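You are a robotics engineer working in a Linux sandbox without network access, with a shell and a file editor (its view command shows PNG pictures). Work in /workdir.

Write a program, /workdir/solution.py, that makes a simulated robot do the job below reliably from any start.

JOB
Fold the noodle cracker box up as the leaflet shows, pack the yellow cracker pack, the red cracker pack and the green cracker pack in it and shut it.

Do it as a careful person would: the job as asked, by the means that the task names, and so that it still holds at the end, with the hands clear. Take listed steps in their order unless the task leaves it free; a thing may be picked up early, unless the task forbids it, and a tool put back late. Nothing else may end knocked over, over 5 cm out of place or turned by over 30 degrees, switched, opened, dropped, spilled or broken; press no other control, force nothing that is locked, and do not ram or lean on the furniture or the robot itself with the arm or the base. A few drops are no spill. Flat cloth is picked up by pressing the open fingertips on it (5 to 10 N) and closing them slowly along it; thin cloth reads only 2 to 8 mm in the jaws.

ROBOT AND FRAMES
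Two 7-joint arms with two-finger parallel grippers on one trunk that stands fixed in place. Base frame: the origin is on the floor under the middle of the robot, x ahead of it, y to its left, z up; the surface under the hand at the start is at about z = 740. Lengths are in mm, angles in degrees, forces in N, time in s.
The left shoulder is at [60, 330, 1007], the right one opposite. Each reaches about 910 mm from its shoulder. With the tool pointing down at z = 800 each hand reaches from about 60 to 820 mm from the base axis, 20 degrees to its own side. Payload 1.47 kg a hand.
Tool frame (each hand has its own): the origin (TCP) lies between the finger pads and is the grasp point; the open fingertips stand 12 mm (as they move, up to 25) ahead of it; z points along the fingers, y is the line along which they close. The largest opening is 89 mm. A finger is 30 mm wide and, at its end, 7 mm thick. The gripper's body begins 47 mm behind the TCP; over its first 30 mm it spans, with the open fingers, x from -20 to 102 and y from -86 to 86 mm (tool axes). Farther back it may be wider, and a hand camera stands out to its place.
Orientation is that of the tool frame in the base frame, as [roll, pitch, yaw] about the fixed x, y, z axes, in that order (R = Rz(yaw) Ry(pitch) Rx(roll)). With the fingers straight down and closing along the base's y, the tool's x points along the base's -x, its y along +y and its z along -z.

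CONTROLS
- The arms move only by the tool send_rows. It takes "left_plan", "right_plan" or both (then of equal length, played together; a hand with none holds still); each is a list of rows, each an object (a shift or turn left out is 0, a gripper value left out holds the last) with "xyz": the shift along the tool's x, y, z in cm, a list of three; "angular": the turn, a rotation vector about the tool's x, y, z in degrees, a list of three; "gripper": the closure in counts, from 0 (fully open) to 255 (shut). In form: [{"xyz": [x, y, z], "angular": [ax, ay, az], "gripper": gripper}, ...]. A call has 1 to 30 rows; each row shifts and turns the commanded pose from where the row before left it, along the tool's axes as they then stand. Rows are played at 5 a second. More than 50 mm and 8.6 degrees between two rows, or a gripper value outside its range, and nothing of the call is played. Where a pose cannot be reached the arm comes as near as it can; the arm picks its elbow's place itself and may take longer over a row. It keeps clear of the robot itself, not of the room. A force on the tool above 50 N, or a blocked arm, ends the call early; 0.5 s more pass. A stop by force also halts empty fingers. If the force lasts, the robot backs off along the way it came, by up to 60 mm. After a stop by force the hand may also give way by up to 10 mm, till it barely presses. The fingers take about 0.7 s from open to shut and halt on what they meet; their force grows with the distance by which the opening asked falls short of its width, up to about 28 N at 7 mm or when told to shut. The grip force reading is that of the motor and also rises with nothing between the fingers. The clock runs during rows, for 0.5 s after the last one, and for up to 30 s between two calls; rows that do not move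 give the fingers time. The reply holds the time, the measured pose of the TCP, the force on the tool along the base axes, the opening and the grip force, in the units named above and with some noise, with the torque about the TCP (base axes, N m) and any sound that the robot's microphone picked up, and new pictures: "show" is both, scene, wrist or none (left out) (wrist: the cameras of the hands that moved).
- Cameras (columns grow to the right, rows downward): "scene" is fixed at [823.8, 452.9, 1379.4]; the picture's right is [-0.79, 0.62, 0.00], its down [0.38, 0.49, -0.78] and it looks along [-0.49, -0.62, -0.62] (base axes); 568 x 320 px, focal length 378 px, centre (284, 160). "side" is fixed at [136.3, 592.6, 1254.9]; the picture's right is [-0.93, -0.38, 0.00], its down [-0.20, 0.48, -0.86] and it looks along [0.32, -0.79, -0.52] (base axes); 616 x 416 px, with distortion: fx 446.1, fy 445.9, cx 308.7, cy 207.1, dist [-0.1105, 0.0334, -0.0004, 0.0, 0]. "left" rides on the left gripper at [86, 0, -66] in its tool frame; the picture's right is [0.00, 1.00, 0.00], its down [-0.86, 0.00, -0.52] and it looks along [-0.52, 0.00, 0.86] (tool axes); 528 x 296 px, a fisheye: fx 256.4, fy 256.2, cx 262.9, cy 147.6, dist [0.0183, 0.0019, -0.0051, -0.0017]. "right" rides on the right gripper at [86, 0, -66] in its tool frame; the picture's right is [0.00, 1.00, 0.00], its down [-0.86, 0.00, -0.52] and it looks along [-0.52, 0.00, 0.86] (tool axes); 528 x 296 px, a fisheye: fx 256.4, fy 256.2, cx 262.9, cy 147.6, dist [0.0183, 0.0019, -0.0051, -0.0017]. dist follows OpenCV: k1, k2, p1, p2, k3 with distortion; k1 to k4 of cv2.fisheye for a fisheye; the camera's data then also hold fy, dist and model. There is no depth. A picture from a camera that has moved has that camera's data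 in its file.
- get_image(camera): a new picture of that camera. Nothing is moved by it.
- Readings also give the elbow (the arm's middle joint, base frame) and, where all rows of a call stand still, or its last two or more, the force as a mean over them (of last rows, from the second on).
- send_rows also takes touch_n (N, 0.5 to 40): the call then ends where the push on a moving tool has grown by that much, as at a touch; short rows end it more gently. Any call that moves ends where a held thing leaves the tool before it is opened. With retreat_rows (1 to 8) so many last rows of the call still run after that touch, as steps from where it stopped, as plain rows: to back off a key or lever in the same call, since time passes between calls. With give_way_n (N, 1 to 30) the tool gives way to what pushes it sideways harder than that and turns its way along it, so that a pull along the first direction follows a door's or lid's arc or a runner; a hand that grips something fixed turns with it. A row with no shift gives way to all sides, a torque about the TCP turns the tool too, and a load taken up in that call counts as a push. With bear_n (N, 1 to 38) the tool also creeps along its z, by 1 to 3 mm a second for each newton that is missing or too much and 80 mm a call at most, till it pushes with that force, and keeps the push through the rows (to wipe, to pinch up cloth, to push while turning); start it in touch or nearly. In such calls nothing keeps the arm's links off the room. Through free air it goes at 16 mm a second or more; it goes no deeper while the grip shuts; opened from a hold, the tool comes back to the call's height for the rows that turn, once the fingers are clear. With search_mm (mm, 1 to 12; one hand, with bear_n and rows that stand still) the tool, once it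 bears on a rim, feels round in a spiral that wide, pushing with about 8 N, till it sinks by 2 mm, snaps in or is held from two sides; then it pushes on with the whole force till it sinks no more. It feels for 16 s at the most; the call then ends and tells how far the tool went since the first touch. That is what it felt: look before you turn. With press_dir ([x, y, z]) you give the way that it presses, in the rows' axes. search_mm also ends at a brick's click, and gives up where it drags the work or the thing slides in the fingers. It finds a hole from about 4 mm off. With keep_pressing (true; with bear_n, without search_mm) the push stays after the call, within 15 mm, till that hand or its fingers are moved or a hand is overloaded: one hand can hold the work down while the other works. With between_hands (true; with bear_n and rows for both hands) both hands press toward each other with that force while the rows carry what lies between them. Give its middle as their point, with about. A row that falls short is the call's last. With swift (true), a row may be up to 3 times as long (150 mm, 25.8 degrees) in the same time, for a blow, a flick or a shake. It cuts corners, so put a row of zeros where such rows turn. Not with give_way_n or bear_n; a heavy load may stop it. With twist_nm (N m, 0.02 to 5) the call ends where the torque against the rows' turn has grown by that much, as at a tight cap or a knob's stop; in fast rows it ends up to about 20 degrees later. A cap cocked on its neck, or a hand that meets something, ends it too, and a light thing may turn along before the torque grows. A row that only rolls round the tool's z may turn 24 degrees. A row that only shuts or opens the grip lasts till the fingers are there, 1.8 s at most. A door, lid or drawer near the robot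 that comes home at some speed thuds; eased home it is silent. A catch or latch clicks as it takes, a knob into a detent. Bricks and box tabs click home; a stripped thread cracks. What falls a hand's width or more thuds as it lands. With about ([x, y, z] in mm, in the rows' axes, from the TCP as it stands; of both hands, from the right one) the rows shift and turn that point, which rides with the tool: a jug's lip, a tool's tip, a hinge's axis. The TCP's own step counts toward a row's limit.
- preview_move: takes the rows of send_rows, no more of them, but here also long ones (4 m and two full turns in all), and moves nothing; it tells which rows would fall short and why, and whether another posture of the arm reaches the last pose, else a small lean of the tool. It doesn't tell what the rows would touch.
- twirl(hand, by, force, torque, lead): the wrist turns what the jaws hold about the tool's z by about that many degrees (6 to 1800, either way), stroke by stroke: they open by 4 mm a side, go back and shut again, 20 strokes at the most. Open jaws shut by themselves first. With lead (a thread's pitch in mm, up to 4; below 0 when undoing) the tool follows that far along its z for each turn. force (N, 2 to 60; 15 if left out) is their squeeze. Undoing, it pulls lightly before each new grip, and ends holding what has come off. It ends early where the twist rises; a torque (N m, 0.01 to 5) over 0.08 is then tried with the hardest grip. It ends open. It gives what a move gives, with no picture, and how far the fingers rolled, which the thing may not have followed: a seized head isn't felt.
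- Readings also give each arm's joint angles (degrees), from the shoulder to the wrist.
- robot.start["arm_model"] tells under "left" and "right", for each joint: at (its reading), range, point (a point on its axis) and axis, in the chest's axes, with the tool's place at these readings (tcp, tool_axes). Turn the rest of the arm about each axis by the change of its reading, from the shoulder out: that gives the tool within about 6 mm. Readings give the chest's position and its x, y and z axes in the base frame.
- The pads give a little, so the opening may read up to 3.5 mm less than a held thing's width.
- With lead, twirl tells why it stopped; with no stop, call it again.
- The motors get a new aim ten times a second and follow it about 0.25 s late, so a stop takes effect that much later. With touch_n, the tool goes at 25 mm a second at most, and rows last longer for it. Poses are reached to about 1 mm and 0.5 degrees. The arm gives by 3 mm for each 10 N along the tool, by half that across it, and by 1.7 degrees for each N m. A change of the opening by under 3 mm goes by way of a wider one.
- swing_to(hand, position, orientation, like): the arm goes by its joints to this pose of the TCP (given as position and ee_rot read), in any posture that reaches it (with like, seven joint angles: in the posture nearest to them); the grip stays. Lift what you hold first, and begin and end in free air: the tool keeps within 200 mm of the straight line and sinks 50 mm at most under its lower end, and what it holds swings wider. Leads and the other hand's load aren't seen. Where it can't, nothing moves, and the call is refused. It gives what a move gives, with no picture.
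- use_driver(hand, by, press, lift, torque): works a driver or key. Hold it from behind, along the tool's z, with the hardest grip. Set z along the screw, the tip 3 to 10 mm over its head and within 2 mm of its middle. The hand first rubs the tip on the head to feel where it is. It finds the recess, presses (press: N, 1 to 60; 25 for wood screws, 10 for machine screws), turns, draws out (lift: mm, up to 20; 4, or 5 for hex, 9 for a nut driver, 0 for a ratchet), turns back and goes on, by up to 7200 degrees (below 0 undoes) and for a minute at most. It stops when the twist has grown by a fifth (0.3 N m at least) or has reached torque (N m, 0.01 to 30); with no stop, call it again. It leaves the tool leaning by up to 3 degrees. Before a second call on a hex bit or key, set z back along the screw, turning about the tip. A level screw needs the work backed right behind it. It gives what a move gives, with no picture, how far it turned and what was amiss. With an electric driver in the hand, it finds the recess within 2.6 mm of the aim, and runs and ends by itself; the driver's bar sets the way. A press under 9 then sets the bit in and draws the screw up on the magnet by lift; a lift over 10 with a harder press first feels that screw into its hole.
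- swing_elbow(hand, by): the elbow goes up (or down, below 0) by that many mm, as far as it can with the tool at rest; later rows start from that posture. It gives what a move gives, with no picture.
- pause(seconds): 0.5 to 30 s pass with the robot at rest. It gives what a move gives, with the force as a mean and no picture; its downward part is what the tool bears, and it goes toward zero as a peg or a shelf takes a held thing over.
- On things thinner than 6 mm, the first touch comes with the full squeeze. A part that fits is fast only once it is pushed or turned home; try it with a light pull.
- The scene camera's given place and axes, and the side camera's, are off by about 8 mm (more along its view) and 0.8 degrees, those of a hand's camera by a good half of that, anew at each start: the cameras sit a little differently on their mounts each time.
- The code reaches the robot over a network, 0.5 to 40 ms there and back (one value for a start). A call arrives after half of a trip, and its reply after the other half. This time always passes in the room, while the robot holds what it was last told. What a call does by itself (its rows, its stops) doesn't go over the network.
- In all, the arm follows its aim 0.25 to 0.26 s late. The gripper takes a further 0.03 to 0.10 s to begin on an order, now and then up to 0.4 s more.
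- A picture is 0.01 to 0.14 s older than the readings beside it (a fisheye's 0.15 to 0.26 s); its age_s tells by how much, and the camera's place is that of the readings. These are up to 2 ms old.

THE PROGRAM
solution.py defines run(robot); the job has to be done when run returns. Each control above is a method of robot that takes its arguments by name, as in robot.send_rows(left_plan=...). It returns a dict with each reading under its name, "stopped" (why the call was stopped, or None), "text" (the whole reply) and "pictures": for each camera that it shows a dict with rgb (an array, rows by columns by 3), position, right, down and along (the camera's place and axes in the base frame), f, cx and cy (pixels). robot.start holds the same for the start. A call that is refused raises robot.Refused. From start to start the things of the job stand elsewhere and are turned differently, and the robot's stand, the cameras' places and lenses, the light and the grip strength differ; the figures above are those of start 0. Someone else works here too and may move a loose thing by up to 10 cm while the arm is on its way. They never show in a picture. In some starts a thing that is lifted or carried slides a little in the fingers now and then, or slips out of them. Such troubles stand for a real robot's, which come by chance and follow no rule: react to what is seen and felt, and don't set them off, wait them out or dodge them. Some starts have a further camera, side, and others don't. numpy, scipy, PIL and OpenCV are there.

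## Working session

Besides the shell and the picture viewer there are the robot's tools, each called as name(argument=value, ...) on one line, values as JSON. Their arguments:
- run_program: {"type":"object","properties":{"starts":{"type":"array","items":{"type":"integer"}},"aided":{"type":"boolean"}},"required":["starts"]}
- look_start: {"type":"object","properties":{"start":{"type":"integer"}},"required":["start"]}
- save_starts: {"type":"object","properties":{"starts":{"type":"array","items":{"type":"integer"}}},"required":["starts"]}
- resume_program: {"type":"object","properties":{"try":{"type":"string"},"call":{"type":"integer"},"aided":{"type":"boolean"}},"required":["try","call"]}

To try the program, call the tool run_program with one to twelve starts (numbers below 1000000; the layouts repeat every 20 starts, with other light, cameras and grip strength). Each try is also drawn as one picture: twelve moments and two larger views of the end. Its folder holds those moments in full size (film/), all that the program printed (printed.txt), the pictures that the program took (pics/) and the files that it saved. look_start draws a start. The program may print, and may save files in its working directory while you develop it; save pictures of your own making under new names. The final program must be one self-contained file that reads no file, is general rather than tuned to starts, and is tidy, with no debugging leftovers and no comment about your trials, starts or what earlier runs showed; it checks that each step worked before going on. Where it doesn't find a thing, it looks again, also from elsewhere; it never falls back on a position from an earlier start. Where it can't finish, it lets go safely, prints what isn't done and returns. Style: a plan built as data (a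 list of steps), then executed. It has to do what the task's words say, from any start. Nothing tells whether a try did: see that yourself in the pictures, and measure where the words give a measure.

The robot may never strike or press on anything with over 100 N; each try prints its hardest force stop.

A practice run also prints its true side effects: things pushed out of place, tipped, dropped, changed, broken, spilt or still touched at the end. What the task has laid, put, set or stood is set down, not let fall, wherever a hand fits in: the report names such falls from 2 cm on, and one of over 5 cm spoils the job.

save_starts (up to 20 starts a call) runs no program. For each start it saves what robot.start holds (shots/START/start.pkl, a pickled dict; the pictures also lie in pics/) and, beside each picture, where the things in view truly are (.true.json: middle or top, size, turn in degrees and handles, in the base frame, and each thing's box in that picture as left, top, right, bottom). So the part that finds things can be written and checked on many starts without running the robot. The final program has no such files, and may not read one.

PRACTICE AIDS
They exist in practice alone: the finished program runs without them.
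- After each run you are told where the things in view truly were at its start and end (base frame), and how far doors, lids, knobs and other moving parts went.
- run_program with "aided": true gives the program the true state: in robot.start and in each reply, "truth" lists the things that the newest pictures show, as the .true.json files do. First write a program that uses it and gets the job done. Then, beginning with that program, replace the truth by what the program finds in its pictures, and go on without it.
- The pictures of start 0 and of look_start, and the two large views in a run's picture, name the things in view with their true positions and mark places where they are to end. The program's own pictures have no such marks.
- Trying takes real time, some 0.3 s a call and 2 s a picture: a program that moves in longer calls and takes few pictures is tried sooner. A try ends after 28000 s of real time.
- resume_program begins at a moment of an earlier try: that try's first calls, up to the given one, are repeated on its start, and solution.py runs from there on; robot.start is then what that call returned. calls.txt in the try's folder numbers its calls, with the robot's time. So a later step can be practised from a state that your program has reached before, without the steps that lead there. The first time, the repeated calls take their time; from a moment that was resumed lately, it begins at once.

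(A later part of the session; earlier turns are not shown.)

run_program(starts=[1,18,8,13,2,16], aided=true)

```text
start 1: the program ran to its end; ended at 399 s after 295 calls; force stops 1, the hardest at 52 N; side effects: none; picture: runs/049_start1/film.png
truly, at the start (base frame, mm): noodle cracker box middle [388.0, -211.0, 741.0], turned -177.0 degrees; yellow cracker pack middle [407.0, 53.0, 750.0], turned 23.0 degrees; noodle cracker box inside top [388.0, -213.0, 743.0], turned -177.0 degrees; red cracker pack middle [385.0, 191.0, 750.0], turned -15.0 degrees; green cracker pack middle [566.0, 61.0, 750.0], turned -132.0 degrees; bamboo slat middle [405.0, 292.0, 756.0], turned 0.0 degrees; dowel cap middle [550.0, 330.0, 749.0], turned 90.0 degrees; bamboo slat middle [405.0, 346.0, 756.0], turned 0.0 degrees; dowel cap middle [605.0, 330.0, 749.0], turned 90.0 degrees; dowel cap middle [550.0, 385.0, 749.0], turned 90.0 degrees; bamboo slat middle [405.0, 400.0, 756.0], turned 0.0 degrees; dowel cap middle [605.0, 385.0, 749.0], turned 90.0 degrees; bamboo slat middle [405.0, 454.0, 756.0], turned 0.0 degrees; noodle cracker box front wall middle [382.0, -101.0, 741.0], turned to -0.0 degrees (shut 90.0, open 0.0); noodle cracker box left side middle [513.0, -205.0, 741.0], turned to 0.0 degrees (shut 90.0, open 0.0); noodle cracker box wall top middle [380.0, -73.0, 741.0], turned to -0.0 degrees (shut 90.0, open 0.0)
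truly, at the end (base frame, mm): noodle cracker box middle [397.0, -217.0, 741.0], turned -174.0 degrees; yellow cracker pack middle [407.0, 53.0, 750.0], turned 23.0 degrees; noodle cracker box inside top [397.0, -218.0, 743.0], turned -174.0 degrees; red cracker pack middle [385.0, 191.0, 750.0], turned -15.0 degrees; green cracker pack middle [566.0, 61.0, 750.0], turned -132.0 degrees; noodle cracker box inner wall middle [387.0, -125.0, 790.0], turned to 80.3 degrees (shut 90.0, open 0.0); noodle cracker box wall top middle [384.0, -101.0, 783.0], turned to 38.6 degrees (shut 90.0, open 0.0); noodle cracker box right front ear middle [316.0, -141.0, 765.0], turned to 89.0 degrees (shut 90.0, open 0.0); noodle cracker box front wall middle [386.0, -116.0, 761.0], turned to 52.3 degrees (shut 90.0, open 0.0); noodle cracker box left front ear middle [459.0, -126.0, 765.0], turned to 89.5 degrees (shut 90.0, open 0.0); noodle cracker box right side middle [296.0, -228.0, 766.0], turned to 90.5 degrees (shut 90.0, open 0.0); noodle cracker box left side middle [497.0, -205.0, 766.0], turned to 90.9 degrees (shut 90.0, open 0.0); noodle cracker box right back ear middle [291.0, -333.0, 766.0], turned to -38.0 degrees (shut 90.0, open 0.0); noodle cracker box back wall middle [409.0, -327.0, 741.0], turned to -0.0 degrees (shut 90.0, open 0.0); noodle cracker box left back ear middle [524.0, -309.0, 766.0], turned to -33.3 degrees (shut 90.0, open 0.0); noodle cracker box lid middle [421.0, -432.0, 741.0], turned to 0.0 degrees (shut 90.0, open 0.0)
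truly, parts that move: noodle cracker box front wall turns from 90 (shut) to 0 (open) degrees: -0 at the start, -0.1 to 90.7 on the way, 52.3 at the end; noodle cracker box left side turns from 90 (shut) to 0 (open) degrees: 0 at the start, 0 to 157.8 on the way, 90.9 at the end; noodle cracker box wall top turns from 90 (shut) to 0 (open) degrees: -0 at the start, -0.3 to 70 on the way, 38.6 at the end; noodle cracker box left front ear turns from 90 (shut) to 0 (open) degrees: -0 at the start, -68.3 to 168.5 on the way, 89.5 at the end; noodle cracker box inner wall turns from 90 (shut) to 0 (open) degrees: -0 at the start, -0 to 142.1 on the way, 80.3 at the end; noodle cracker box back wall turns from 90 (shut) to 0 (open) degrees: -0 at the start, -2 to 0.5 on the way, -0 at the end; noodle cracker box left back ear turns from 90 (shut) to 0 (open) degrees: 0 at the start, -68.3 to 0.1 on the way, -33.3 at the end; noodle cracker box right side turns from 90 (shut) to 0 (open) degrees: 0 at the start, 0 to 158.5 on the way, 90.5 at the end

start 18: the program ran to its end; ended at 100 s after 67 calls; force stops 0; side effects: none; picture: runs/049_start18/film.png
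truly, at the start (base frame, mm): noodle cracker box middle [442.0, -292.0, 741.0], turned 148.0 degrees; yellow cracker pack middle [344.0, 33.0, 750.0], turned 25.0 degrees; noodle cracker box inside top [441.0, -293.0, 743.0], turned 148.0 degrees; red cracker pack middle [386.0, 220.0, 750.0], turned 4.0 degrees; green cracker pack middle [566.0, -1.0, 750.0], turned -86.0 degrees; noodle cracker box left back ear middle [490.0, -451.0, 741.0], turned to 0.0 degrees (shut 90.0, open 0.0); noodle cracker box back wall middle [383.0, -386.0, 741.0], turned to -0.0 degrees (shut 90.0, open 0.0); noodle cracker box left side middle [549.0, -358.0, 741.0], turned to 0.0 degrees (shut 90.0, open 0.0); noodle cracker box left lid wing middle [425.0, -539.0, 741.0], turned to 0.0 degrees (shut 90.0, open 0.0); noodle cracker box lid middle [328.0, -476.0, 741.0], turned to -0.0 degrees (shut 90.0, open 0.0); noodle cracker box left front ear middle [608.0, -262.0, 741.0], turned to -0.0 degrees (shut 90.0, open 0.0); noodle cracker box front wall middle [500.0, -197.0, 741.0], turned to -0.0 degrees (shut 90.0, open 0.0); noodle cracker box right back ear middle [277.0, -319.0, 741.0], turned to 0.0 degrees (shut 90.0, open 0.0); noodle cracker box right side middle [335.0, -226.0, 741.0], turned to 0.0 degrees (shut 90.0, open 0.0); noodle cracker box wall top middle [514.0, -174.0, 741.0], turned to -0.0 degrees (shut 90.0, open 0.0); noodle cracker box right lid wing middle [228.0, -417.0, 741.0], turned to 0.0 degrees (shut 90.0, open 0.0)
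truly, at the end (base frame, mm): noodle cracker box middle [396.0, -241.0, 741.0], turned -175.0 degrees; yellow cracker pack middle [344.0, 33.0, 750.0], turned 25.0 degrees; noodle cracker box inside top [396.0, -243.0, 743.0], turned -175.0 degrees; red cracker pack middle [386.0, 220.0, 750.0], turned 4.0 degrees; green cracker pack middle [566.0, -1.0, 750.0], turned -86.0 degrees; noodle cracker box right side middle [272.0, -252.0, 747.0], turned to 13.4 degrees (shut 90.0, open 0.0); noodle cracker box right front ear middle [262.0, -140.0, 747.0], turned to 0.2 degrees (shut 90.0, open 0.0); noodle cracker box front wall middle [387.0, -131.0, 742.0], turned to 0.1 degrees (shut 90.0, open 0.0); noodle cracker box left front ear middle [512.0, -118.0, 742.0], turned to 0.0 degrees (shut 90.0, open 0.0); noodle cracker box wall top middle [384.0, -103.0, 742.0], turned to 0.0 degrees (shut 90.0, open 0.0); noodle cracker box left side middle [521.0, -230.0, 742.0], turned to 0.1 degrees (shut 90.0, open 0.0); noodle cracker box inner wall middle [382.0, -76.0, 742.0], turned to 0.0 degrees (shut 90.0, open 0.0); noodle cracker box right back ear middle [281.0, -361.0, 747.0], turned to 0.0 degrees (shut 90.0, open 0.0); noodle cracker box back wall middle [406.0, -351.0, 741.0], turned to -0.0 degrees (shut 90.0, open 0.0); noodle cracker box left back ear middle [531.0, -340.0, 742.0], turned to 0.3 degrees (shut 90.0, open 0.0); noodle cracker box right lid wing middle [300.0, -469.0, 742.0], turned to 0.0 degrees (shut 90.0, open 0.0)
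truly, parts that move: noodle cracker box left back ear turns from 90 (shut) to 0 (open) degrees: 0 at the start, 0 to 0.3 on the way, 0.3 at the end; noodle cracker box back wall turns from 90 (shut) to 0 (open) degrees: -0 at the start, -0 to -0 on the way, -0 at the end; noodle cracker box left side turns from 90 (shut) to 0 (open) degrees: 0 at the start, 0 to 0.1 on the way, 0.1 at the end; noodle cracker box left lid wing turns from 90 (shut) to 0 (open) degrees: 0 at the start, 0 to 0 on the way, 0 at the end; noodle cracker box lid turns from 90 (shut) to 0 (open) degrees: -0 at the start, -0.1 to -0 on the way, 0 at the end; noodle cracker box left front ear turns from 90 (shut) to 0 (open) degrees: -0 at the start, -0.1 to -0 on the way, 0 at the end; noodle cracker box front wall turns from 90 (shut) to 0 (open) degrees: -0 at the start, -0.1 to 0.1 on the way, 0.1 at the end; noodle cracker box right back ear turns from 90 (shut) to 0 (open) degrees: 0 at the start, 0 to 0 on the way, 0 at the end

start 8: the program ran to its end; ended at 624 s after 437 calls; force stops 0; side effects: none; picture: runs/049_start8/film.png
truly, at the start (base frame, mm): noodle cracker box middle [500.0, -138.0, 741.0], turned -176.0 degrees; yellow cracker pack middle [308.0, 95.0, 750.0], turned -164.0 degrees; noodle cracker box inside top [500.0, -140.0, 743.0], turned -176.0 degrees; red cracker pack middle [255.0, 237.0, 750.0], turned -78.0 degrees; green cracker pack middle [452.0, 246.0, 750.0], turned -174.0 degrees; dowel cap middle [500.0, 380.0, 749.0], turned 90.0 degrees; noodle cracker box right side middle [374.0, -148.0, 741.0], turned to 0.0 degrees (shut 90.0, open 0.0); dowel cap middle [555.0, 380.0, 749.0], turned 90.0 degrees; dowel cap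 middle [500.0, 435.0, 749.0], turned 90.0 degrees; dowel cap middle [555.0, 435.0, 749.0], turned 90.0 degrees; noodle cracker box front wall middle [491.0, -28.0, 741.0], turned to -0.0 degrees (shut 90.0, open 0.0); noodle cracker box right front ear middle [366.0, -36.0, 741.0], turned to -0.0 degrees (shut 90.0, open 0.0); bamboo slat middle [355.0, 342.0, 756.0], turned 0.0 degrees; noodle cracker box back wall middle [508.0, -249.0, 741.0], turned to -0.0 degrees (shut 90.0, open 0.0); noodle cracker box right back ear middle [383.0, -258.0, 741.0], turned to 0.0 degrees (shut 90.0, open 0.0); bamboo slat middle [355.0, 396.0, 756.0], turned 0.0 degrees
truly, at the end (base frame, mm): noodle cracker box middle [394.0, -111.0, 742.0], turned -176.0 degrees; yellow cracker pack middle [308.0, 95.0, 750.0], turned -164.0 degrees; noodle cracker box inside top [394.0, -113.0, 743.0], turned -176.0 degrees; red cracker pack middle [255.0, 237.0, 750.0], turned -78.0 degrees; green cracker pack middle [452.0, 246.0, 750.0], turned -174.0 degrees; noodle cracker box wall top middle [387.0, -28.0, 791.0], turned to 73.6 degrees (shut 90.0, open 0.0); noodle cracker box left front ear middle [459.0, -22.0, 765.0], turned to 89.6 degrees (shut 90.0, open 0.0); noodle cracker box right lid wing middle [301.0, -338.0, 756.0], turned to 48.9 degrees (shut 90.0, open 0.0); noodle cracker box inner wall middle [388.0, -31.0, 768.0], turned to 105.2 degrees (shut 90.0, open 0.0); noodle cracker box front wall middle [387.0, -25.0, 766.0], turned to 89.7 degrees (shut 90.0, open 0.0); noodle cracker box left side middle [494.0, -103.0, 766.0], turned to 91.4 degrees (shut 90.0, open 0.0); noodle cracker box lid flap middle [416.0, -405.0, 761.0], turned to 98.9 degrees (shut 90.0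, open 0.0); noodle cracker box lid middle [410.0, -327.0, 741.0], turned to 0.1 degrees (shut 90.0, open 0.0); noodle cracker box right front ear middle [316.0, -33.0, 765.0], turned to 89.6 degrees (shut 90.0, open 0.0); noodle cracker box left back ear middle [474.0, -190.0, 765.0], turned to 86.8 degrees (shut 90.0, open 0.0); noodle cracker box right back ear middle [326.0, -201.0, 765.0], turned to 86.4 degrees (shut 90.0, open 0.0)
truly, parts that move: noodle cracker box right side turns from 90 (shut) to 0 (open) degrees: 0 at the start, 0 to 158.4 on the way, 91.2 at the end; noodle cracker box front wall turns from 90 (shut) to 0 (open) degrees: -0 at the start, -0.1 to 90.7 on the way, 89.7 at the end; noodle cracker box right front ear turns from 90 (shut) to 0 (open) degrees: -0 at the start, -70.9 to 164.6 on the way, 89.6 at the end; noodle cracker box back wall turns from 90 (shut) to 0 (open) degrees: -0 at the start, -1.6 to 0.3 on the way, -0 at the end; noodle cracker box right back ear turns from 90 (shut) to 0 (open) degrees: 0 at the start, -70.8 to 164 on the way, 86.4 at the end; noodle cracker box wall top turns from 90 (shut) to 0 (open) degrees: -0 at the start, -0.4 to 83.5 on the way, 73.6 at the end; noodle cracker box inner wall turns from 90 (shut) to 0 (open) degrees: -0 at the start, -0 to 140.7 on the way, 105.2 at the end; noodle cracker box left side turns from 90 (shut) to 0 (open) degrees: 0 at the start, 0 to 158 on the way, 91.4 at the end

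start 13: the program ran to its end; ended at 420 s after 266 calls; force stops 0; side effects: gift box front is still touched; gift box inner is still touched; gift box right side is still touched; picture: runs/049_start13/film.png
truly, at the start (base frame, mm): noodle cracker box middle [404.0, -216.0, 741.0], turned -158.0 degrees; yellow cracker pack middle [351.0, 81.0, 750.0], turned 90.0 degrees; noodle cracker box inside top [404.0, -217.0, 743.0], turned -158.0 degrees; red cracker pack middle [474.0, 85.0, 750.0], turned -102.0 degrees; green cracker pack middle [282.0, 88.0, 750.0], turned -91.0 degrees; noodle cracker box back wall middle [446.0, -318.0, 741.0], turned to -0.0 degrees (shut 90.0, open 0.0); noodle cracker box front wall middle [362.0, -113.0, 741.0], turned to -0.0 degrees (shut 90.0, open 0.0); noodle cracker box left side middle [520.0, -168.0, 741.0], turned to 0.0 degrees (shut 90.0, open 0.0); noodle cracker box right side middle [288.0, -264.0, 741.0], turned to 0.0 degrees (shut 90.0, open 0.0); noodle cracker box wall top middle [351.0, -88.0, 741.0], turned to -0.0 degrees (shut 90.0, open 0.0); noodle cracker box left back ear middle [562.0, -270.0, 741.0], turned to 0.0 degrees (shut 90.0, open 0.0); noodle cracker box left front ear middle [477.0, -64.0, 741.0], turned to -0.0 degrees (shut 90.0, open 0.0); noodle cracker box inner wall middle [341.0, -63.0, 741.0], turned to -0.0 degrees (shut 90.0, open 0.0); noodle cracker box right back ear middle [330.0, -366.0, 741.0], turned to 0.0 degrees (shut 90.0, open 0.0); noodle cracker box right front ear middle [245.0, -160.0, 741.0], turned to -0.0 degrees (shut 90.0, open 0.0); bamboo slat middle [405.0, 192.0, 756.0], turned 0.0 degrees
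truly, at the end (base frame, mm): noodle cracker box middle [390.0, -196.0, 802.0], turned -176.0 degrees; yellow cracker pack middle [351.0, 81.0, 750.0], turned 90.0 degrees; noodle cracker box inside top [390.0, -198.0, 803.0], turned -176.0 degrees; red cracker pack middle [474.0, 85.0, 750.0], turned -102.0 degrees; green cracker pack middle [282.0, 88.0, 750.0], turned -91.0 degrees; noodle cracker box wall top middle [376.0, -122.0, 868.0], turned to 41.1 degrees (shut 90.0, open 0.0); noodle cracker box inner wall middle [379.0, -134.0, 849.0], turned to 106.0 degrees (shut 90.0, open 0.0); noodle cracker box front wall middle [378.0, -115.0, 843.0], turned to 87.3 degrees (shut 90.0, open 0.0); noodle cracker box right front ear middle [306.0, -125.0, 833.0], turned to 89.4 degrees (shut 90.0, open 0.0); noodle cracker box right side middle [286.0, -209.0, 812.0], turned to 88.3 degrees (shut 90.0, open 0.0); noodle cracker box left front ear middle [451.0, -114.0, 852.0], turned to 89.4 degrees (shut 90.0, open 0.0); noodle cracker box left side middle [488.0, -193.0, 838.0], turned to 88.2 degrees (shut 90.0, open 0.0); noodle cracker box right back ear middle [280.0, -312.0, 789.0], turned to -36.8 degrees (shut 90.0, open 0.0); noodle cracker box back wall middle [401.0, -304.0, 781.0], turned to 2.0 degrees (shut 90.0, open 0.0); noodle cracker box left back ear middle [505.0, -300.0, 817.0], turned to -13.6 degrees (shut 90.0, open 0.0); noodle cracker box right lid wing middle [296.0, -420.0, 751.0], turned to 0.1 degrees (shut 90.0, open 0.0)
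truly, parts that move: noodle cracker box back wall turns from 90 (shut) to 0 (open) degrees: -0 at the start, -0.3 to 2 on the way, 2 at the end; noodle cracker box front wall turns from 90 (shut) to 0 (open) degrees: -0 at the start, -0.1 to 90.6 on the way, 87.3 at the end; noodle cracker box left side turns from 90 (shut) to 0 (open) degrees: 0 at the start, 0 to 147.7 on the way, 88.2 at the end; noodle cracker box right side turns from 90 (shut) to 0 (open) degrees: 0 at the start, 0 to 157.9 on the way, 88.3 at the end; noodle cracker box wall top turns from 90 (shut) to 0 (open) degrees: -0 at the start, -0.3 to 59.8 on the way, 41.1 at the end; noodle cracker box left back ear turns from 90 (shut) to 0 (open) degrees: 0 at the start, -31.7 to 0.3 on the way, -13.6 at the end; noodle cracker box left front ear turns from 90 (shut) to 0 (open) degrees: -0 at the start, -31.7 to 164.9 on the way, 89.4 at the end; noodle cracker box inner wall turns from 90 (shut) to 0 (open) degrees: -0 at the start, -0 to 140.1 on the way, 106 at the end

start 2: the program ran to its end; ended at 46 s after 29 calls; force stops 2, the hardest at 50 N; side effects: none; picture: runs/049_start2/film.png
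truly, at the start (base frame, mm): noodle cracker box middle [431.0, -72.0, 741.0], turned -174.0 degrees; yellow cracker pack middle [332.0, 180.0, 750.0], turned -6.0 degrees; noodle cracker box inside top [431.0, -73.0, 743.0], turned -174.0 degrees; red cracker pack middle [356.0, 298.0, 750.0], turned -158.0 degrees; green cracker pack middle [537.0, 257.0, 750.0], turned 62.0 degrees; noodle cracker box back wall middle [443.0, -182.0, 741.0], turned to -0.0 degrees (shut 90.0, open 0.0); noodle cracker box left side middle [556.0, -58.0, 741.0], turned to 0.0 degrees (shut 90.0, open 0.0); noodle cracker box left back ear middle [567.0, -168.0, 741.0], turned to 0.0 degrees (shut 90.0, open 0.0); noodle cracker box right side middle [306.0, -85.0, 741.0], turned to 0.0 degrees (shut 90.0, open 0.0); noodle cracker box right back ear middle [318.0, -195.0, 741.0], turned to 0.0 degrees (shut 90.0, open 0.0); noodle cracker box front wall middle [419.0, 38.0, 741.0], turned to -0.0 degrees (shut 90.0, open 0.0); bamboo slat middle [405.0, 392.0, 756.0], turned 0.0 degrees; noodle cracker box lid middle [454.0, -287.0, 741.0], turned to 0.0 degrees (shut 90.0, open 0.0); bamboo slat middle [405.0, 446.0, 756.0], turned 0.0 degrees; noodle cracker box wall top middle [416.0, 66.0, 741.0], turned to -0.0 degrees (shut 90.0, open 0.0); box leaflet middle [712.0, -77.0, 873.0], turned -93.0 degrees
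truly, at the end (base frame, mm): noodle cracker box middle [420.0, -65.0, 742.0], turned -175.0 degrees; yellow cracker pack middle [332.0, 180.0, 750.0], turned -6.0 degrees; noodle cracker box inside top [420.0, -67.0, 743.0], turned -175.0 degrees; red cracker pack middle [356.0, 298.0, 750.0], turned -158.0 degrees; green cracker pack middle [537.0, 257.0, 750.0], turned 62.0 degrees; noodle cracker box right front ear middle [284.0, 35.0, 742.0], turned to 0.8 degrees (shut 90.0, open 0.0); noodle cracker box left back ear middle [555.0, -163.0, 742.0], turned to -0.0 degrees (shut 90.0, open 0.0); noodle cracker box left lid wing middle [556.0, -273.0, 741.0], turned to 0.0 degrees (shut 90.0, open 0.0); noodle cracker box wall top middle [407.0, 72.0, 742.0], turned to 0.0 degrees (shut 90.0, open 0.0); noodle cracker box inner wall middle [404.0, 99.0, 742.0], turned to 0.0 degrees (shut 90.0, open 0.0); noodle cracker box front wall middle [409.0, 45.0, 742.0], turned to 0.0 degrees (shut 90.0, open 0.0); noodle cracker box back wall middle [430.0, -176.0, 742.0], turned to -0.0 degrees (shut 90.0, open 0.0); noodle cracker box lid middle [440.0, -281.0, 741.0], turned to 0.0 degrees (shut 90.0, open 0.0); noodle cracker box right side middle [295.0, -77.0, 742.0], turned to -0.0 degrees (shut 90.0, open 0.0); noodle cracker box left side middle [545.0, -53.0, 742.0], turned to 0.0 degrees (shut 90.0, open 0.0); box leaflet middle [712.0, -77.0, 873.0], turned -93.0 degrees
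truly, parts that move: noodle cracker box back wall turns from 90 (shut) to 0 (open) degrees: -0 at the start, -0 to -0 on the way, -0 at the end; noodle cracker box left side turns from 90 (shut) to 0 (open) degrees: 0 at the start, 0 to 0 on the way, 0 at the end; noodle cracker box left back ear turns from 90 (shut) to 0 (open) degrees: 0 at the start, 0 to 0 on the way, -0 at the end; noodle cracker box right side turns from 90 (shut) to 0 (open) degrees: 0 at the start, 0 to 0 on the way, -0 at the end; noodle cracker box right back ear turns from 90 (shut) to 0 (open) degrees: 0 at the start, 0 to 0 on the way, 0 at the end; noodle cracker box front wall turns from 90 (shut) to 0 (open) degrees: -0 at the start, -0 to -0 on the way, 0 at the end; noodle cracker box lid turns from 90 (shut) to 0 (open) degrees: 0 at the start, 0 to 0 on the way, 0 at the end; noodle cracker box wall top turns from 90 (shut) to 0 (open) degrees: -0 at the start, -0 to -0 on the way, 0 at the end

start 16: the program ran to its end; ended at 350 s after 248 calls; force stops 2, the hardest at 72 N; side effects: none; picture: runs/049_start16/film.png
truly, at the start (base frame, mm): noodle cracker box middle [454.0, -158.0, 741.0], turned -159.0 degrees; yellow cracker pack middle [389.0, 67.0, 750.0], turned -162.0 degrees; noodle cracker box inside top [455.0, -160.0, 743.0], turned -159.0 degrees; red cracker pack middle [371.0, 185.0, 750.0], turned 14.0 degrees; green cracker pack middle [663.0, 72.0, 750.0], turned -121.0 degrees; box leaflet middle [764.0, -267.0, 873.0], turned -81.0 degrees; noodle cracker box lid middle [531.0, -361.0, 741.0], turned to 0.0 degrees (shut 90.0, open 0.0); noodle cracker box left lid wing middle [640.0, -323.0, 741.0], turned to 0.0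 degrees (shut 90.0, open 0.0); noodle cracker box back wall middle [493.0, -262.0, 741.0], turned to -0.0 degrees (shut 90.0, open 0.0); noodle cracker box left back ear middle [611.0, -218.0, 741.0], turned to 0.0 degrees (shut 90.0, open 0.0); noodle cracker box lid flap middle [566.0, -456.0, 741.0], turned to 0.0 degrees (shut 90.0, open 0.0); noodle cracker box right lid wing middle [423.0, -405.0, 741.0], turned to 0.0 degrees (shut 90.0, open 0.0); noodle cracker box right back ear middle [376.0, -306.0, 741.0], turned to 0.0 degrees (shut 90.0, open 0.0); noodle cracker box left side middle [572.0, -114.0, 741.0], turned to 0.0 degrees (shut 90.0, open 0.0); bamboo slat middle [405.0, 292.0, 756.0], turned 0.0 degrees; bamboo slat middle [405.0, 346.0, 756.0], turned 0.0 degrees
truly, at the end (base frame, mm): noodle cracker box middle [410.0, -199.0, 741.0], turned -172.0 degrees; yellow cracker pack middle [389.0, 67.0, 750.0], turned -162.0 degrees; noodle cracker box inside top [410.0, -201.0, 743.0], turned -172.0 degrees; red cracker pack middle [371.0, 185.0, 750.0], turned 14.0 degrees; green cracker pack middle [663.0, 72.0, 750.0], turned -121.0 degrees; noodle cracker box inner wall middle [397.0, -107.0, 790.0], turned to 80.0 degrees (shut 90.0, open 0.0); noodle cracker box wall top middle [393.0, -84.0, 783.0], turned to 39.2 degrees (shut 90.0, open 0.0); noodle cracker box right side middle [310.0, -213.0, 766.0], turned to 90.9 degrees (shut 90.0, open 0.0); noodle cracker box right front ear middle [327.0, -126.0, 765.0], turned to 88.1 degrees (shut 90.0, open 0.0); noodle cracker box front wall middle [395.0, -99.0, 761.0], turned to 52.3 degrees (shut 90.0, open 0.0); noodle cracker box left front ear middle [469.0, -105.0, 765.0], turned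 to 87.9 degrees (shut 90.0, open 0.0); noodle cracker box left side middle [510.0, -185.0, 766.0], turned to 90.2 degrees (shut 90.0, open 0.0); noodle cracker box right back ear middle [309.0, -319.0, 766.0], turned to -36.1 degrees (shut 90.0, open 0.0); noodle cracker box back wall middle [425.0, -309.0, 741.0], turned to -0.0 degrees (shut 90.0, open 0.0); noodle cracker box left back ear middle [538.0, -288.0, 766.0], turned to -29.4 degrees (shut 90.0, open 0.0); noodle cracker box right lid wing middle [326.0, -432.0, 742.0], turned to 0.1 degrees (shut 90.0, open 0.0)
truly, parts that move: noodle cracker box lid turns from 90 (shut) to 0 (open) degrees: 0 at the start, -0.5 to 0.1 on the way, 0 at the end; noodle cracker box left lid wing turns from 90 (shut) to 0 (open) degrees: 0 at the start, 0 to 0.1 on the way, 0.1 at the end; noodle cracker box back wall turns from 90 (shut) to 0 (open) degrees: -0 at the start, -1.4 to 0.5 on the way, -0 at the end; noodle cracker box left back ear turns from 90 (shut) to 0 (open) degrees: 0 at the start, -64 to 0.2 on the way, -29.4 at the end; noodle cracker box lid flap turns from 90 (shut) to 0 (open) degrees: 0 at the start, 0 to 0 on the way, 0 at the end; noodle cracker box right lid wing turns from 90 (shut) to 0 (open) degrees: 0 at the start, 0 to 0.1 on the way, 0.1 at the end; noodle cracker box right back ear turns from 90 (shut) to 0 (open) degrees: 0 at the start, -68.1 to 0 on the way, -36.1 at the end; noodle cracker box left side turns from 90 (shut) to 0 (open) degrees: 0 at the start, 0 to 156.6 on the way, 90.2 at the end
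```

```bash
cd /workdir; cat > s.sh <<'E'
#!/bin/bash
# ./s.sh RUN : troubles, stops and bad fits of each start
for d in runs/$1_start*; do echo "=== $d: $(grep '^## [0-9]' $d/log.txt | tail -1 | cut -c1-70)"; grep -E '^!!|STOP|REACH|BAD|Error' $d/log.txt | sed -E 's/ (NS|FS|NFE|FFE|NBE|FBE)[=?]-?[0-9]+//g; s/  +/ /g' | cut -c1-${2:-190}; done
E
chmod +x s.sh; ./s.sh 049
```

```text
=== runs/049_start1: ## 9 fold the inner wall over the ears and lock its tabs call 211 t 28
 V16 l share 0.88 n137 0.1s doubt[0.2 1. 0.1] err[-0.5 -1.5]0.3 NBE-10(-38)! NFE-44(-38) NS88(92) BAD
153 208 fold_ear:1147 L[94.8 58.2 21.5] F[1.5 1.3 0.1] w14 box[0.3 1.2]-0 STOP row 28 (left hand): the held thing left the tool; the comma
 V24 l share 0.90 n145 0.4s doubt[0.7 0.2 0.2] err[-0.4 -0.3]1.2 FFE90(90) FS83(89) IW*92(76)! NFE90(89) NS87(87) BAD
226 308 roll_inner_:1202 L[-0.8 74.5 35.7] F[0.4 2.9 0.3] w33 box[-0.1 1.7]0 FW=88 WT=6 IW=118 STOP row 3 (left hand): the held thing left the tool; the comman
!! Could not fold the inner wall over the ears and lock its tabs: the inner wall does not close on the ears.
 V28 l share 0.70 n238 0.1s doubt[0.7 0.8 0.2] err[-0.3 1.8]0.8 FW56(50) NBE-45(-38)! BAD
 V30 l share 0.67 n174 0.6s doubt[0.5 1.1 0.1] err[0.7 0.1]0.4 FS91(90) FW*53(50) IW*89(80)! NS86(90) BAD
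284 388 press_tabs_:1223 L[ 3.9 83.8 10.4] F[ 1.1 0.2 -0.2] w11 R[-71.7 87.8 54.6] F[-1.7 -1. 3.9] w0 box[5.2 1.6]0 FW=90 WT=59 IW=118 FL?1 STOP row 2 (left hand): the held thing left the to
292 396 press_tabs_:1223 L[ 8.3 83.7 12.6] F[ 1.6 -1. 0.8] w11 R[-68.1 88.7 53.5] F[-3.4 -1.8 7.1] w0 box[8.1 1.3]0 FW=90 WT=65 IW=112 FL?1 STOP row 1 (right hand): the force on the tool pas
!! Could not fold the inner wall over the ears and lock its tabs: stopped in row 1 (right hand): the force on the tool passed its limit at 52 N (the readings are from after the stop) (hand o
!! Not done: fold the inner wall over the ears and lock its tabs; move the box to where both hands reach the lid; turn in the near back ear; turn in the far back ear; crease the far wing; cr
=== runs/049_start13: ## 9 fold the inner wall over the ears and lock its tabs call 194 t 30
 V15 l share 0.85 n149 0.1s doubt[0.3 1. 0.1] err[1.2 1. ]-0.7 NBE-10(-37)! NFE-41(-37) NS89(92) BAD
 V18 l share 0.84 n195 0.4s doubt[0.2 0.4 0.1] err[-0. -1.]0.4 FBE-14(-14) FFE*86(87) FS77(86)! NFE-39 NS89(92) BAD
 V25 l share 0.75 n219 0.6s doubt[0.3 0.7 0.1] err[ 2.3 -0.8]0.0 FFE88(87) FS88(86) FW*26(25) IW*108(68)! NFE86(87) NS85(90) BAD
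 V26 l share 0.74 n217 0.5s doubt[0.3 0.7 0.1] err[ 1.7 -0.6]0.0 FFE88(87) FS89(86) FW*26(25) IW*108(68)! NFE87(87) NS86(90) BAD
209 333 roll_inner_:1202 L[-0.2 73.9 36.4] F[0. 1.9 2.3] w32 box[0.2 1. ]0 FW=88 WT=5 IW=119 STOP row 3 (left hand): the held thing left the tool; the comman
221 351 press_tabs_:1217 R[-83.4 51.7 96.2] F[ 0.3 -0.4 0.6] w0 box[ 1.5 -3.3]0 FW=90 WT=59 IW=120 REACH rightrow 5 (row 5: the arm would meet the other arm; short by 14.0 mm and 0.0 degrees
!! Could not fold the inner wall over the ears and lock its tabs: a pose is out of reach.
 V27 l share 0.76 n237 0.1s doubt[0.7 0.7 0.2] err[-0.2 -2.5]-0.2 FBE-9 FW55(52) IW46(78)! NBE-39 NS87(89) BAD
 V29 l share 0.67 n203 0.6s doubt[0.4 1.1 0.1] err[ 0.6 -1.2]0.2 FBE-15(-14) FS88(88) FW*55(52) IW*111(78)! NS87(90) BAD
264 416 press_tabs_:1217 R[-84.9 49. 99.1] F[ 0.1 -0.3 -1. ] w0 box[ 1.9 -1.2]0 FW=90 WT=60 IW=120 FL?1 REACH rightrow 5 (row 5: the arm would meet the other arm; short by 25.0 mm and 0.0 de
!! Could not fold the inner wall over the ears and lock its tabs: a pose is out of reach.
!! Not done: fold the inner wall over the ears and lock its tabs; move the box to where both hands reach the lid; turn in the near back ear; turn in the far back ear; crease the far wing; cr
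=== runs/049_start16: ## 9 fold the inner wall over the ears and lock its tabs call 203 t 28
 V17 l share 0.89 n131 0.1s doubt[0.2 0.9 0.1] err[0.5 1. ]-0.5 NBE-18(-36)! NFE-38(-36) NS90(92) BAD
 V26 l share 0.96 n113 0.3s doubt[0.7 0.3 0.2] err[-1.5 1. ]0.4 FFE87(88) IW*88(77)! NFE88(87) NS89(89) BAD
219 313 roll_inner_:1202 L[ 0.6 75. 27.7] F[ 0.8 -0.1 1. ] w28 box[0.1 0.5]-0 FW=89 WT=7 IW=133 STOP row 2 (left hand): the held thing left the tool; the comman
244 344 press_tabs_:1223 L[ 6.7 85.2 8.7] F[1.8 1. 0.5] w11 R[-69.5 89.5 53.4] F[-2.4 -1. 4.2] w0 box[6.4 2.8]-1 FW=90 WT=66 IW=111 STOP row 1 (right hand): the force on the tool passed its 
!! Could not fold the inner wall over the ears and lock its tabs: stopped in row 1 (right hand): the force on the tool passed its limit at 51 N (the readings are from after the stop) (hand o
248 350 clear_hands:950 L[ 17.8 85.8 127.5] F[ 1.3 -0.3 2. ] w20 R[-57.2 19.8 117.9] F[-0.8 0.8 1.1] w0 box[9.6 4.4]1 FW=52 WT=39 IW=80 STOP row 8 (left hand): the force on the tool passed i
!! Could not fold the inner wall over the ears and lock its tabs: stopped in row 8 (left hand): the force on the tool passed its limit at 72 N (the readings are from after the stop) (hand on
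!! Not done: fold the inner wall over the ears and lock its tabs; move the box to where both hands reach the lid; turn in the near back ear; turn in the far back ear; crease the far wing; cr
=== runs/049_start18: ## 3 fold up the near side call 40 t 65 frame [ 388.8 -238.3  739.9] 4
 64 96 find_box:895 R[-124.5 32.9 94. ] F[-0.3 0.6 -0.3] w70 box[ 6.8 -2. ]1 STOP row 2 (right hand): the arm was blocked (upper arm on somet
!! Could not fold up the near side: stopped in row 2 (right hand): the arm was blocked (upper arm on something outside); the commanded pose is now the measured one.
 67 100 clear_hands:950 L[ 62.5 69.4 100.6] F[ 0.5 -0.1 0.1] w0 R[-113.6 34.6 95.9] F[-0.1 0. -0.1] w58 box[ 6.8 -2. ]1 STOP row 2 (right hand): the arm was blocked; the commanded pose
!! Could not fold up the near side: stopped in row 2 (right hand): the arm was blocked; the commanded pose is now the measured one.
!! Not done: fold up the near side; fold up the far side; turn in the far front ear; turn in the near front ear; crease the inner wall; raise the front wall; fold the inner wall over the ear
=== runs/049_start2: ## 1 slide the blank to where both hands reach it call 8 t 8 frame [42
 15 21 slide_blank:1036 L[-115.1 150.4 -0.1] F[-0.1 -0.4 -0.2] w0 R[ 126.2 -153.3 -0.1] F[-1.4 -0.4 2. ] w0 box[-1. 1.1]0 STOP row 7 (left hand): the force on the tool passed its limit a
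!! Could not slide the blank to where both hands reach it: stopped in row 7 (left hand): the force on the tool passed its limit at 50 N (the readings are from after the stop); the commanded 
 27 44 slide_blank:1036 L[-112.8 149.6 -0.1] F[-2.8 1.7 4.1] w0 R[ 125.9 -155.1 -0. ] F[ 0.1 -1.7 2. ] w0 box[ 0.3 -0.5]-1 STOP row 7 (left hand): the force on the tool passed its limit a
!! Could not slide the blank to where both hands reach it: stopped in row 7 (left hand): the force on the tool passed its limit at 50 N (the readings are from after the stop); the commanded 
!! Not done: slide the blank to where both hands reach it; calibrate the hand cameras; fold up the near side; fold up the far side; turn in the far front ear; turn in the near front ear; cre
=== runs/049_start8: ## 16 raise the back wall and the lid call 404 t 573 frame [ 397.  -11
 V14 l share 0.91 n137 0.1s doubt[0.2 0.8 0.1] err[0.2 0.5]-0.2 NBE-7(-38)! NFE-39(-38) NS92(92) BAD
 V23 l share 0.91 n141 0.3s doubt[0.8 0.3 0.2] err[0.1 1.1]-0.0 FFE89(90) FS86(91) IW*92(78)! NFE88(87) NS88(88) BAD
 V25 l share 0.79 n185 0.5s doubt[0.4 0.8 0.1] err[ 0.8 -0.8]-0.5 FBE-33(-36) FFE88(90) FS90(91) FW*21(23) IW*120(68)! NFE89(87) NS84(88) BAD
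214 307 roll_inner_:1202 L[ 0. 74.7 26.1] F[0.1 2.2 6.8] w28 box[-0.9 0.6]0 FW=89 WT=7 IW=134 STOP row 2 (left hand): the held thing left the tool; the comman
215 308 roll_inner_:1202 L[-0. 77.1 23.4] F[ 1.7 -0.8 0.9] w23 box[-0.9 0.6]0 FW=90 WT=9 IW=140 STOP row 2 (left hand): the held thing left the tool; the comman
 V27 l share 0.90 n158 0.4s doubt[0.4 0.2 0.1] err[1.3 0.4]0.1 FBE-34 FFE100(90)! FS92(92) FW*107(90)! NFE85(90) NS89(91) BAD
 V32 r share 0.72 n147 0.4s doubt[0.4 0.4 0.1] err[ 0.1 -0.4]0.7 NBE*36(87)! BAD
417 594 raise_back_:1269 R[-105.6 -247.7 89.3] F[ 0.6 -0.8 0.7] w70 box[-1.9 0.2]1 WT=77 NW=49 FWG?51 FL=99 STOP row 5 (right hand): the arm was blocked (forearm on somethi
!! Could not raise the back wall and the lid: stopped in row 5 (right hand): the arm was blocked (forearm on something outside); the commanded pose is now the measured one.
434 621 raise_back_:1269 R[-106.6 -250.4 88.6] F[0.7 0.5 1.3] w70 box[-3.1 -0.3]-0 WT=75 NW=49 FWG?51 FL=99 STOP row 5 (right hand): the arm was blocked (forearm on somethi
!! Could not raise the back wall and the lid: stopped in row 5 (right hand): the arm was blocked (forearm on something outside); the commanded pose is now the measured one.
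!! Not done: raise the back wall and the lid; pack the yellow pack; pack the red pack; make room between them; pack the green pack; move the box to where both hands reach the wings; shut the
```

View /workdir/runs/049_start18/film.png

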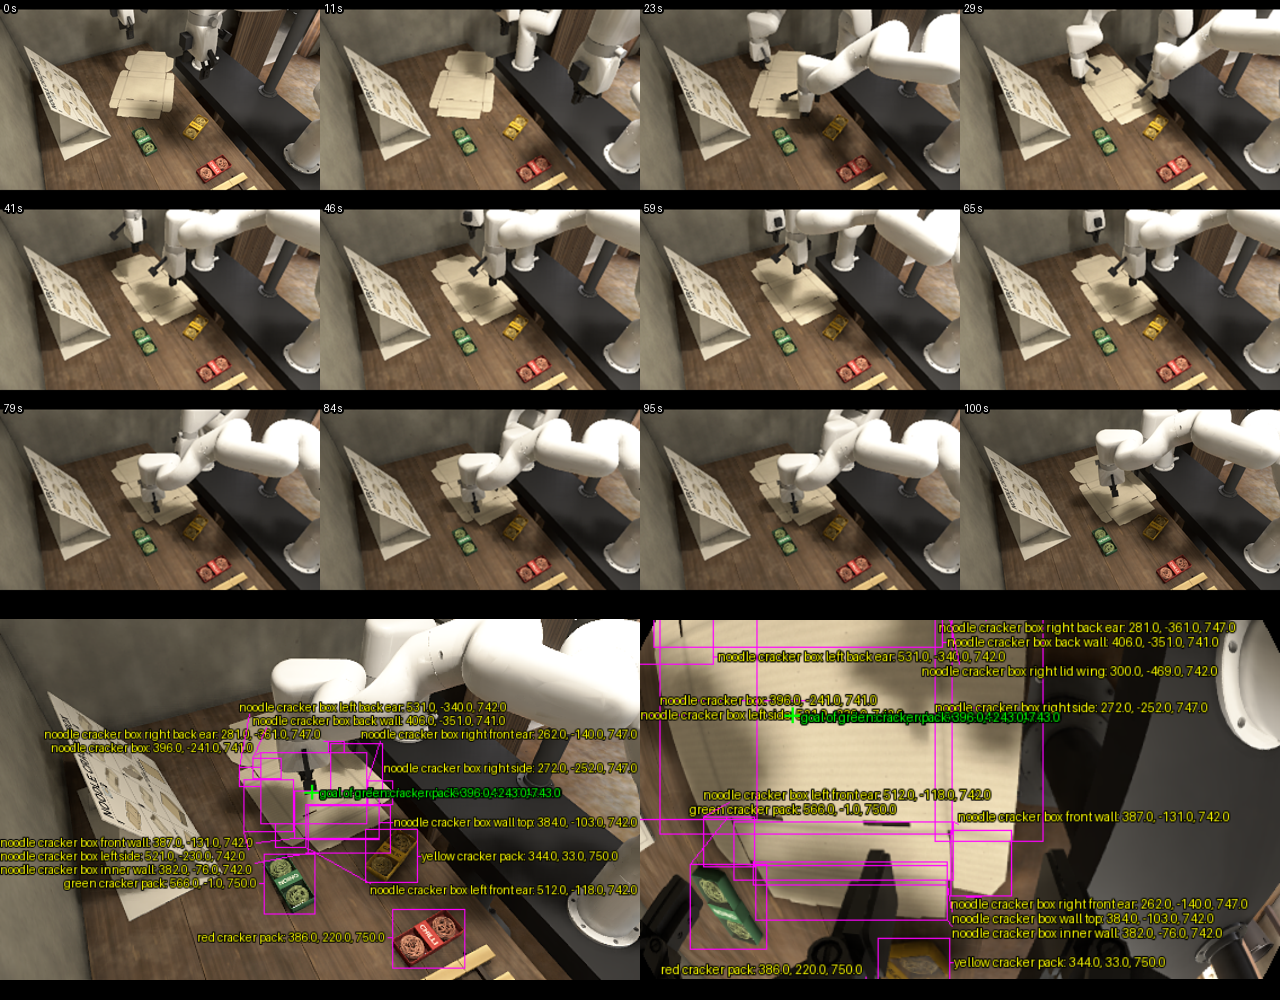

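```bash
cd /workdir; ls runs/049_start18 runs/049_start18/film; tail -22 runs/049_start18/log.txt | cut -c1-200; tail -5 runs/049_start18/calls.txt | cut -c1-600; cat dev/h.py
```

```text
runs/049_start18:
calls.txt
film
film.png
log.pkl
log.txt
pics
printed.txt
solution.py

runs/049_start18/film:
00_0s.png
01_11s.png
02_23s.png
03_29s.png
04_41s.png
05_46s.png
06_59s.png
07_65s.png
08_79s.png
09_84s.png
10_95s.png
11_100s.png
 50   82 catch_edge:752   R[-120.3   32.4    5.2] F[-0.2  0.6 -0.3] w70 box[-0.1 -0.5]-0  rj4=178.7
 51   83 catch_edge:752   R[-122.    33.4    5.6] F[-1.   0.2  0.4] w70 box[-0.1 -0.5]-0  rj4=178.9
 52   84 catch_edge:753   R[-119.9   33.9    2.9] F[ 0.7 -0.5 -0.1] w70 box[-0.1 -0.5]-0  rj4=178.5
 53   85 catch_edge:753   R[-119.7   32.7    3.1] F[ 0.4 -0.3 -0.1] w70 box[-0.1 -0.5]-0  rj4=178.6
 54   86 catch_edge:757   R[-113.5   31.     2.8] F[-3.2  0.5  0.9] w71 box[ 0.9 -0.6]-0  rj4=177.5
 55   87 catch_edge:757   R[-111.    29.4    2.9] F[-7.4 -1.8 -0.6] w72 box[ 2.8 -1.7]1 
 56   88 catch_edge:757   R[-109.2   29.6    3.5] F[-9.3 -0.7 -0.2] w72 box[ 3.8 -1.8]1 NS=1
 57   89 catch_edge:757   R[-108.1   29.     3.4] F[-10.4  -3.3  -0.2] w72 box[ 4.8 -1.9]1 NS=1
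 58   90 catch_edge:757   R[-107.    28.5    3.3] F[-11.7  -1.9   0. ] w72 box[ 5.8 -1.9]1 NS=1
 59   90 pry:776          R[-106.7   29.     8. ] F[-10.6  -2.9  -0.7] w72 box[ 5.8 -1.9]1 NS=7
 60   92 pry:776          R[-104.4   28.8   16.9] F[-11.4  -1.2  -1.3] w72 box[ 6.8 -2. ]1 NS=17
 61   93 pry:776          R[-100.3   28.8   25. ] F[-10.8  -1.4   0.4] w73 box[ 6.8 -2. ]1 NS=26
 62   94 pry:776          R[-94.9  29.2  32.7] F[-14.2  -3.9   4.2] w74 box[ 6.8 -2. ]1 NS=37
 63   95 pry:781          R[-124.    31.8   37.4] F[-0.3  0.2  0.4] w70 box[ 6.8 -2. ]1 NS=13 rj4=178.9
 64   96 find_box:895     R[-124.5   32.9   94. ] F[-0.3  0.6 -0.3] w70 box[ 6.8 -2. ]1 NS=13 STOP row 2 (right hand): the arm was blocked (upper arm on somet
!! Could not fold up the near side: stopped in row 2 (right hand): the arm was blocked (upper arm on something outside); the commanded pose is now the measured one.
 65   98 let_go:945       L[ 63.   68.1 100.7] F[ 0.2  0.4 -0.3] w0 box[ 6.8 -2. ]1 NS=13
 66   98 let_go:945       R[-125.6   32.7   97. ] F[0.3 0.9 0.6] w70 box[ 6.8 -2. ]1 NS=13
 67  100 clear_hands:950  L[ 62.5  69.4 100.6] F[ 0.5 -0.1  0.1] w0 R[-113.6   34.6   95.9] F[-0.1  0.  -0.1] w58 box[ 6.8 -2. ]1 NS=13 STOP row 2 (right hand): the arm was blocked; the commanded pose
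!! Could not fold up the near side: stopped in row 2 (right hand): the arm was blocked; the commanded pose is now the measured one.
!! Not done: fold up the near side; fold up the far side; turn in the far front ear; turn in the near front ear; crease the inner wall; raise the front wall; fold the inner wall over the ears and lock
## end 100  box[ 6.8 -2. ]1 NS=13 {'yellow': (array([-25. , 275.1,   0.1]), 0), 'red': (array([ 30.6, 458.5,   0.1]), 0), 'green': (array([193.9, 224.9,   0.1]), 0)} mounts {'left': array([ 1.6,  1.2,
63 95.3 s send_rows
64 96.5 s send_rows
65 97.8 s send_rows
66 98.5 s send_rows
67 100.1 s send_rows
import pickle,glob,sys,numpy as np
np.set_printoptions(suppress=True,precision=1,linewidth=200)
d=sorted(glob.glob('/workdir/runs/*'))[-1] if sys.argv[1]=='-' else glob.glob('/workdir/runs/'+sys.argv[1]+'*')[0]
H=pickle.load(open(d+'/log.pkl','rb'))['hist']; h=sys.argv[2]
for i in range(int(sys.argv[3]),int(sys.argv[4])+1):
    r=H[i-1]
    if h+'_position' not in r: continue
    print(i,r['clock'],r[h+'_position'],r[h+'_ee_rot'],'F',r[h+'_wrist_force'],'T',r[h+'_torque'],'w',r[h+'_grip_width'],r[h+'_grip_force'],{k:v for k,v in r.items() if ('press' in k or 'sound' in k or 'hear' in k or k=='stopped') and v})
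```

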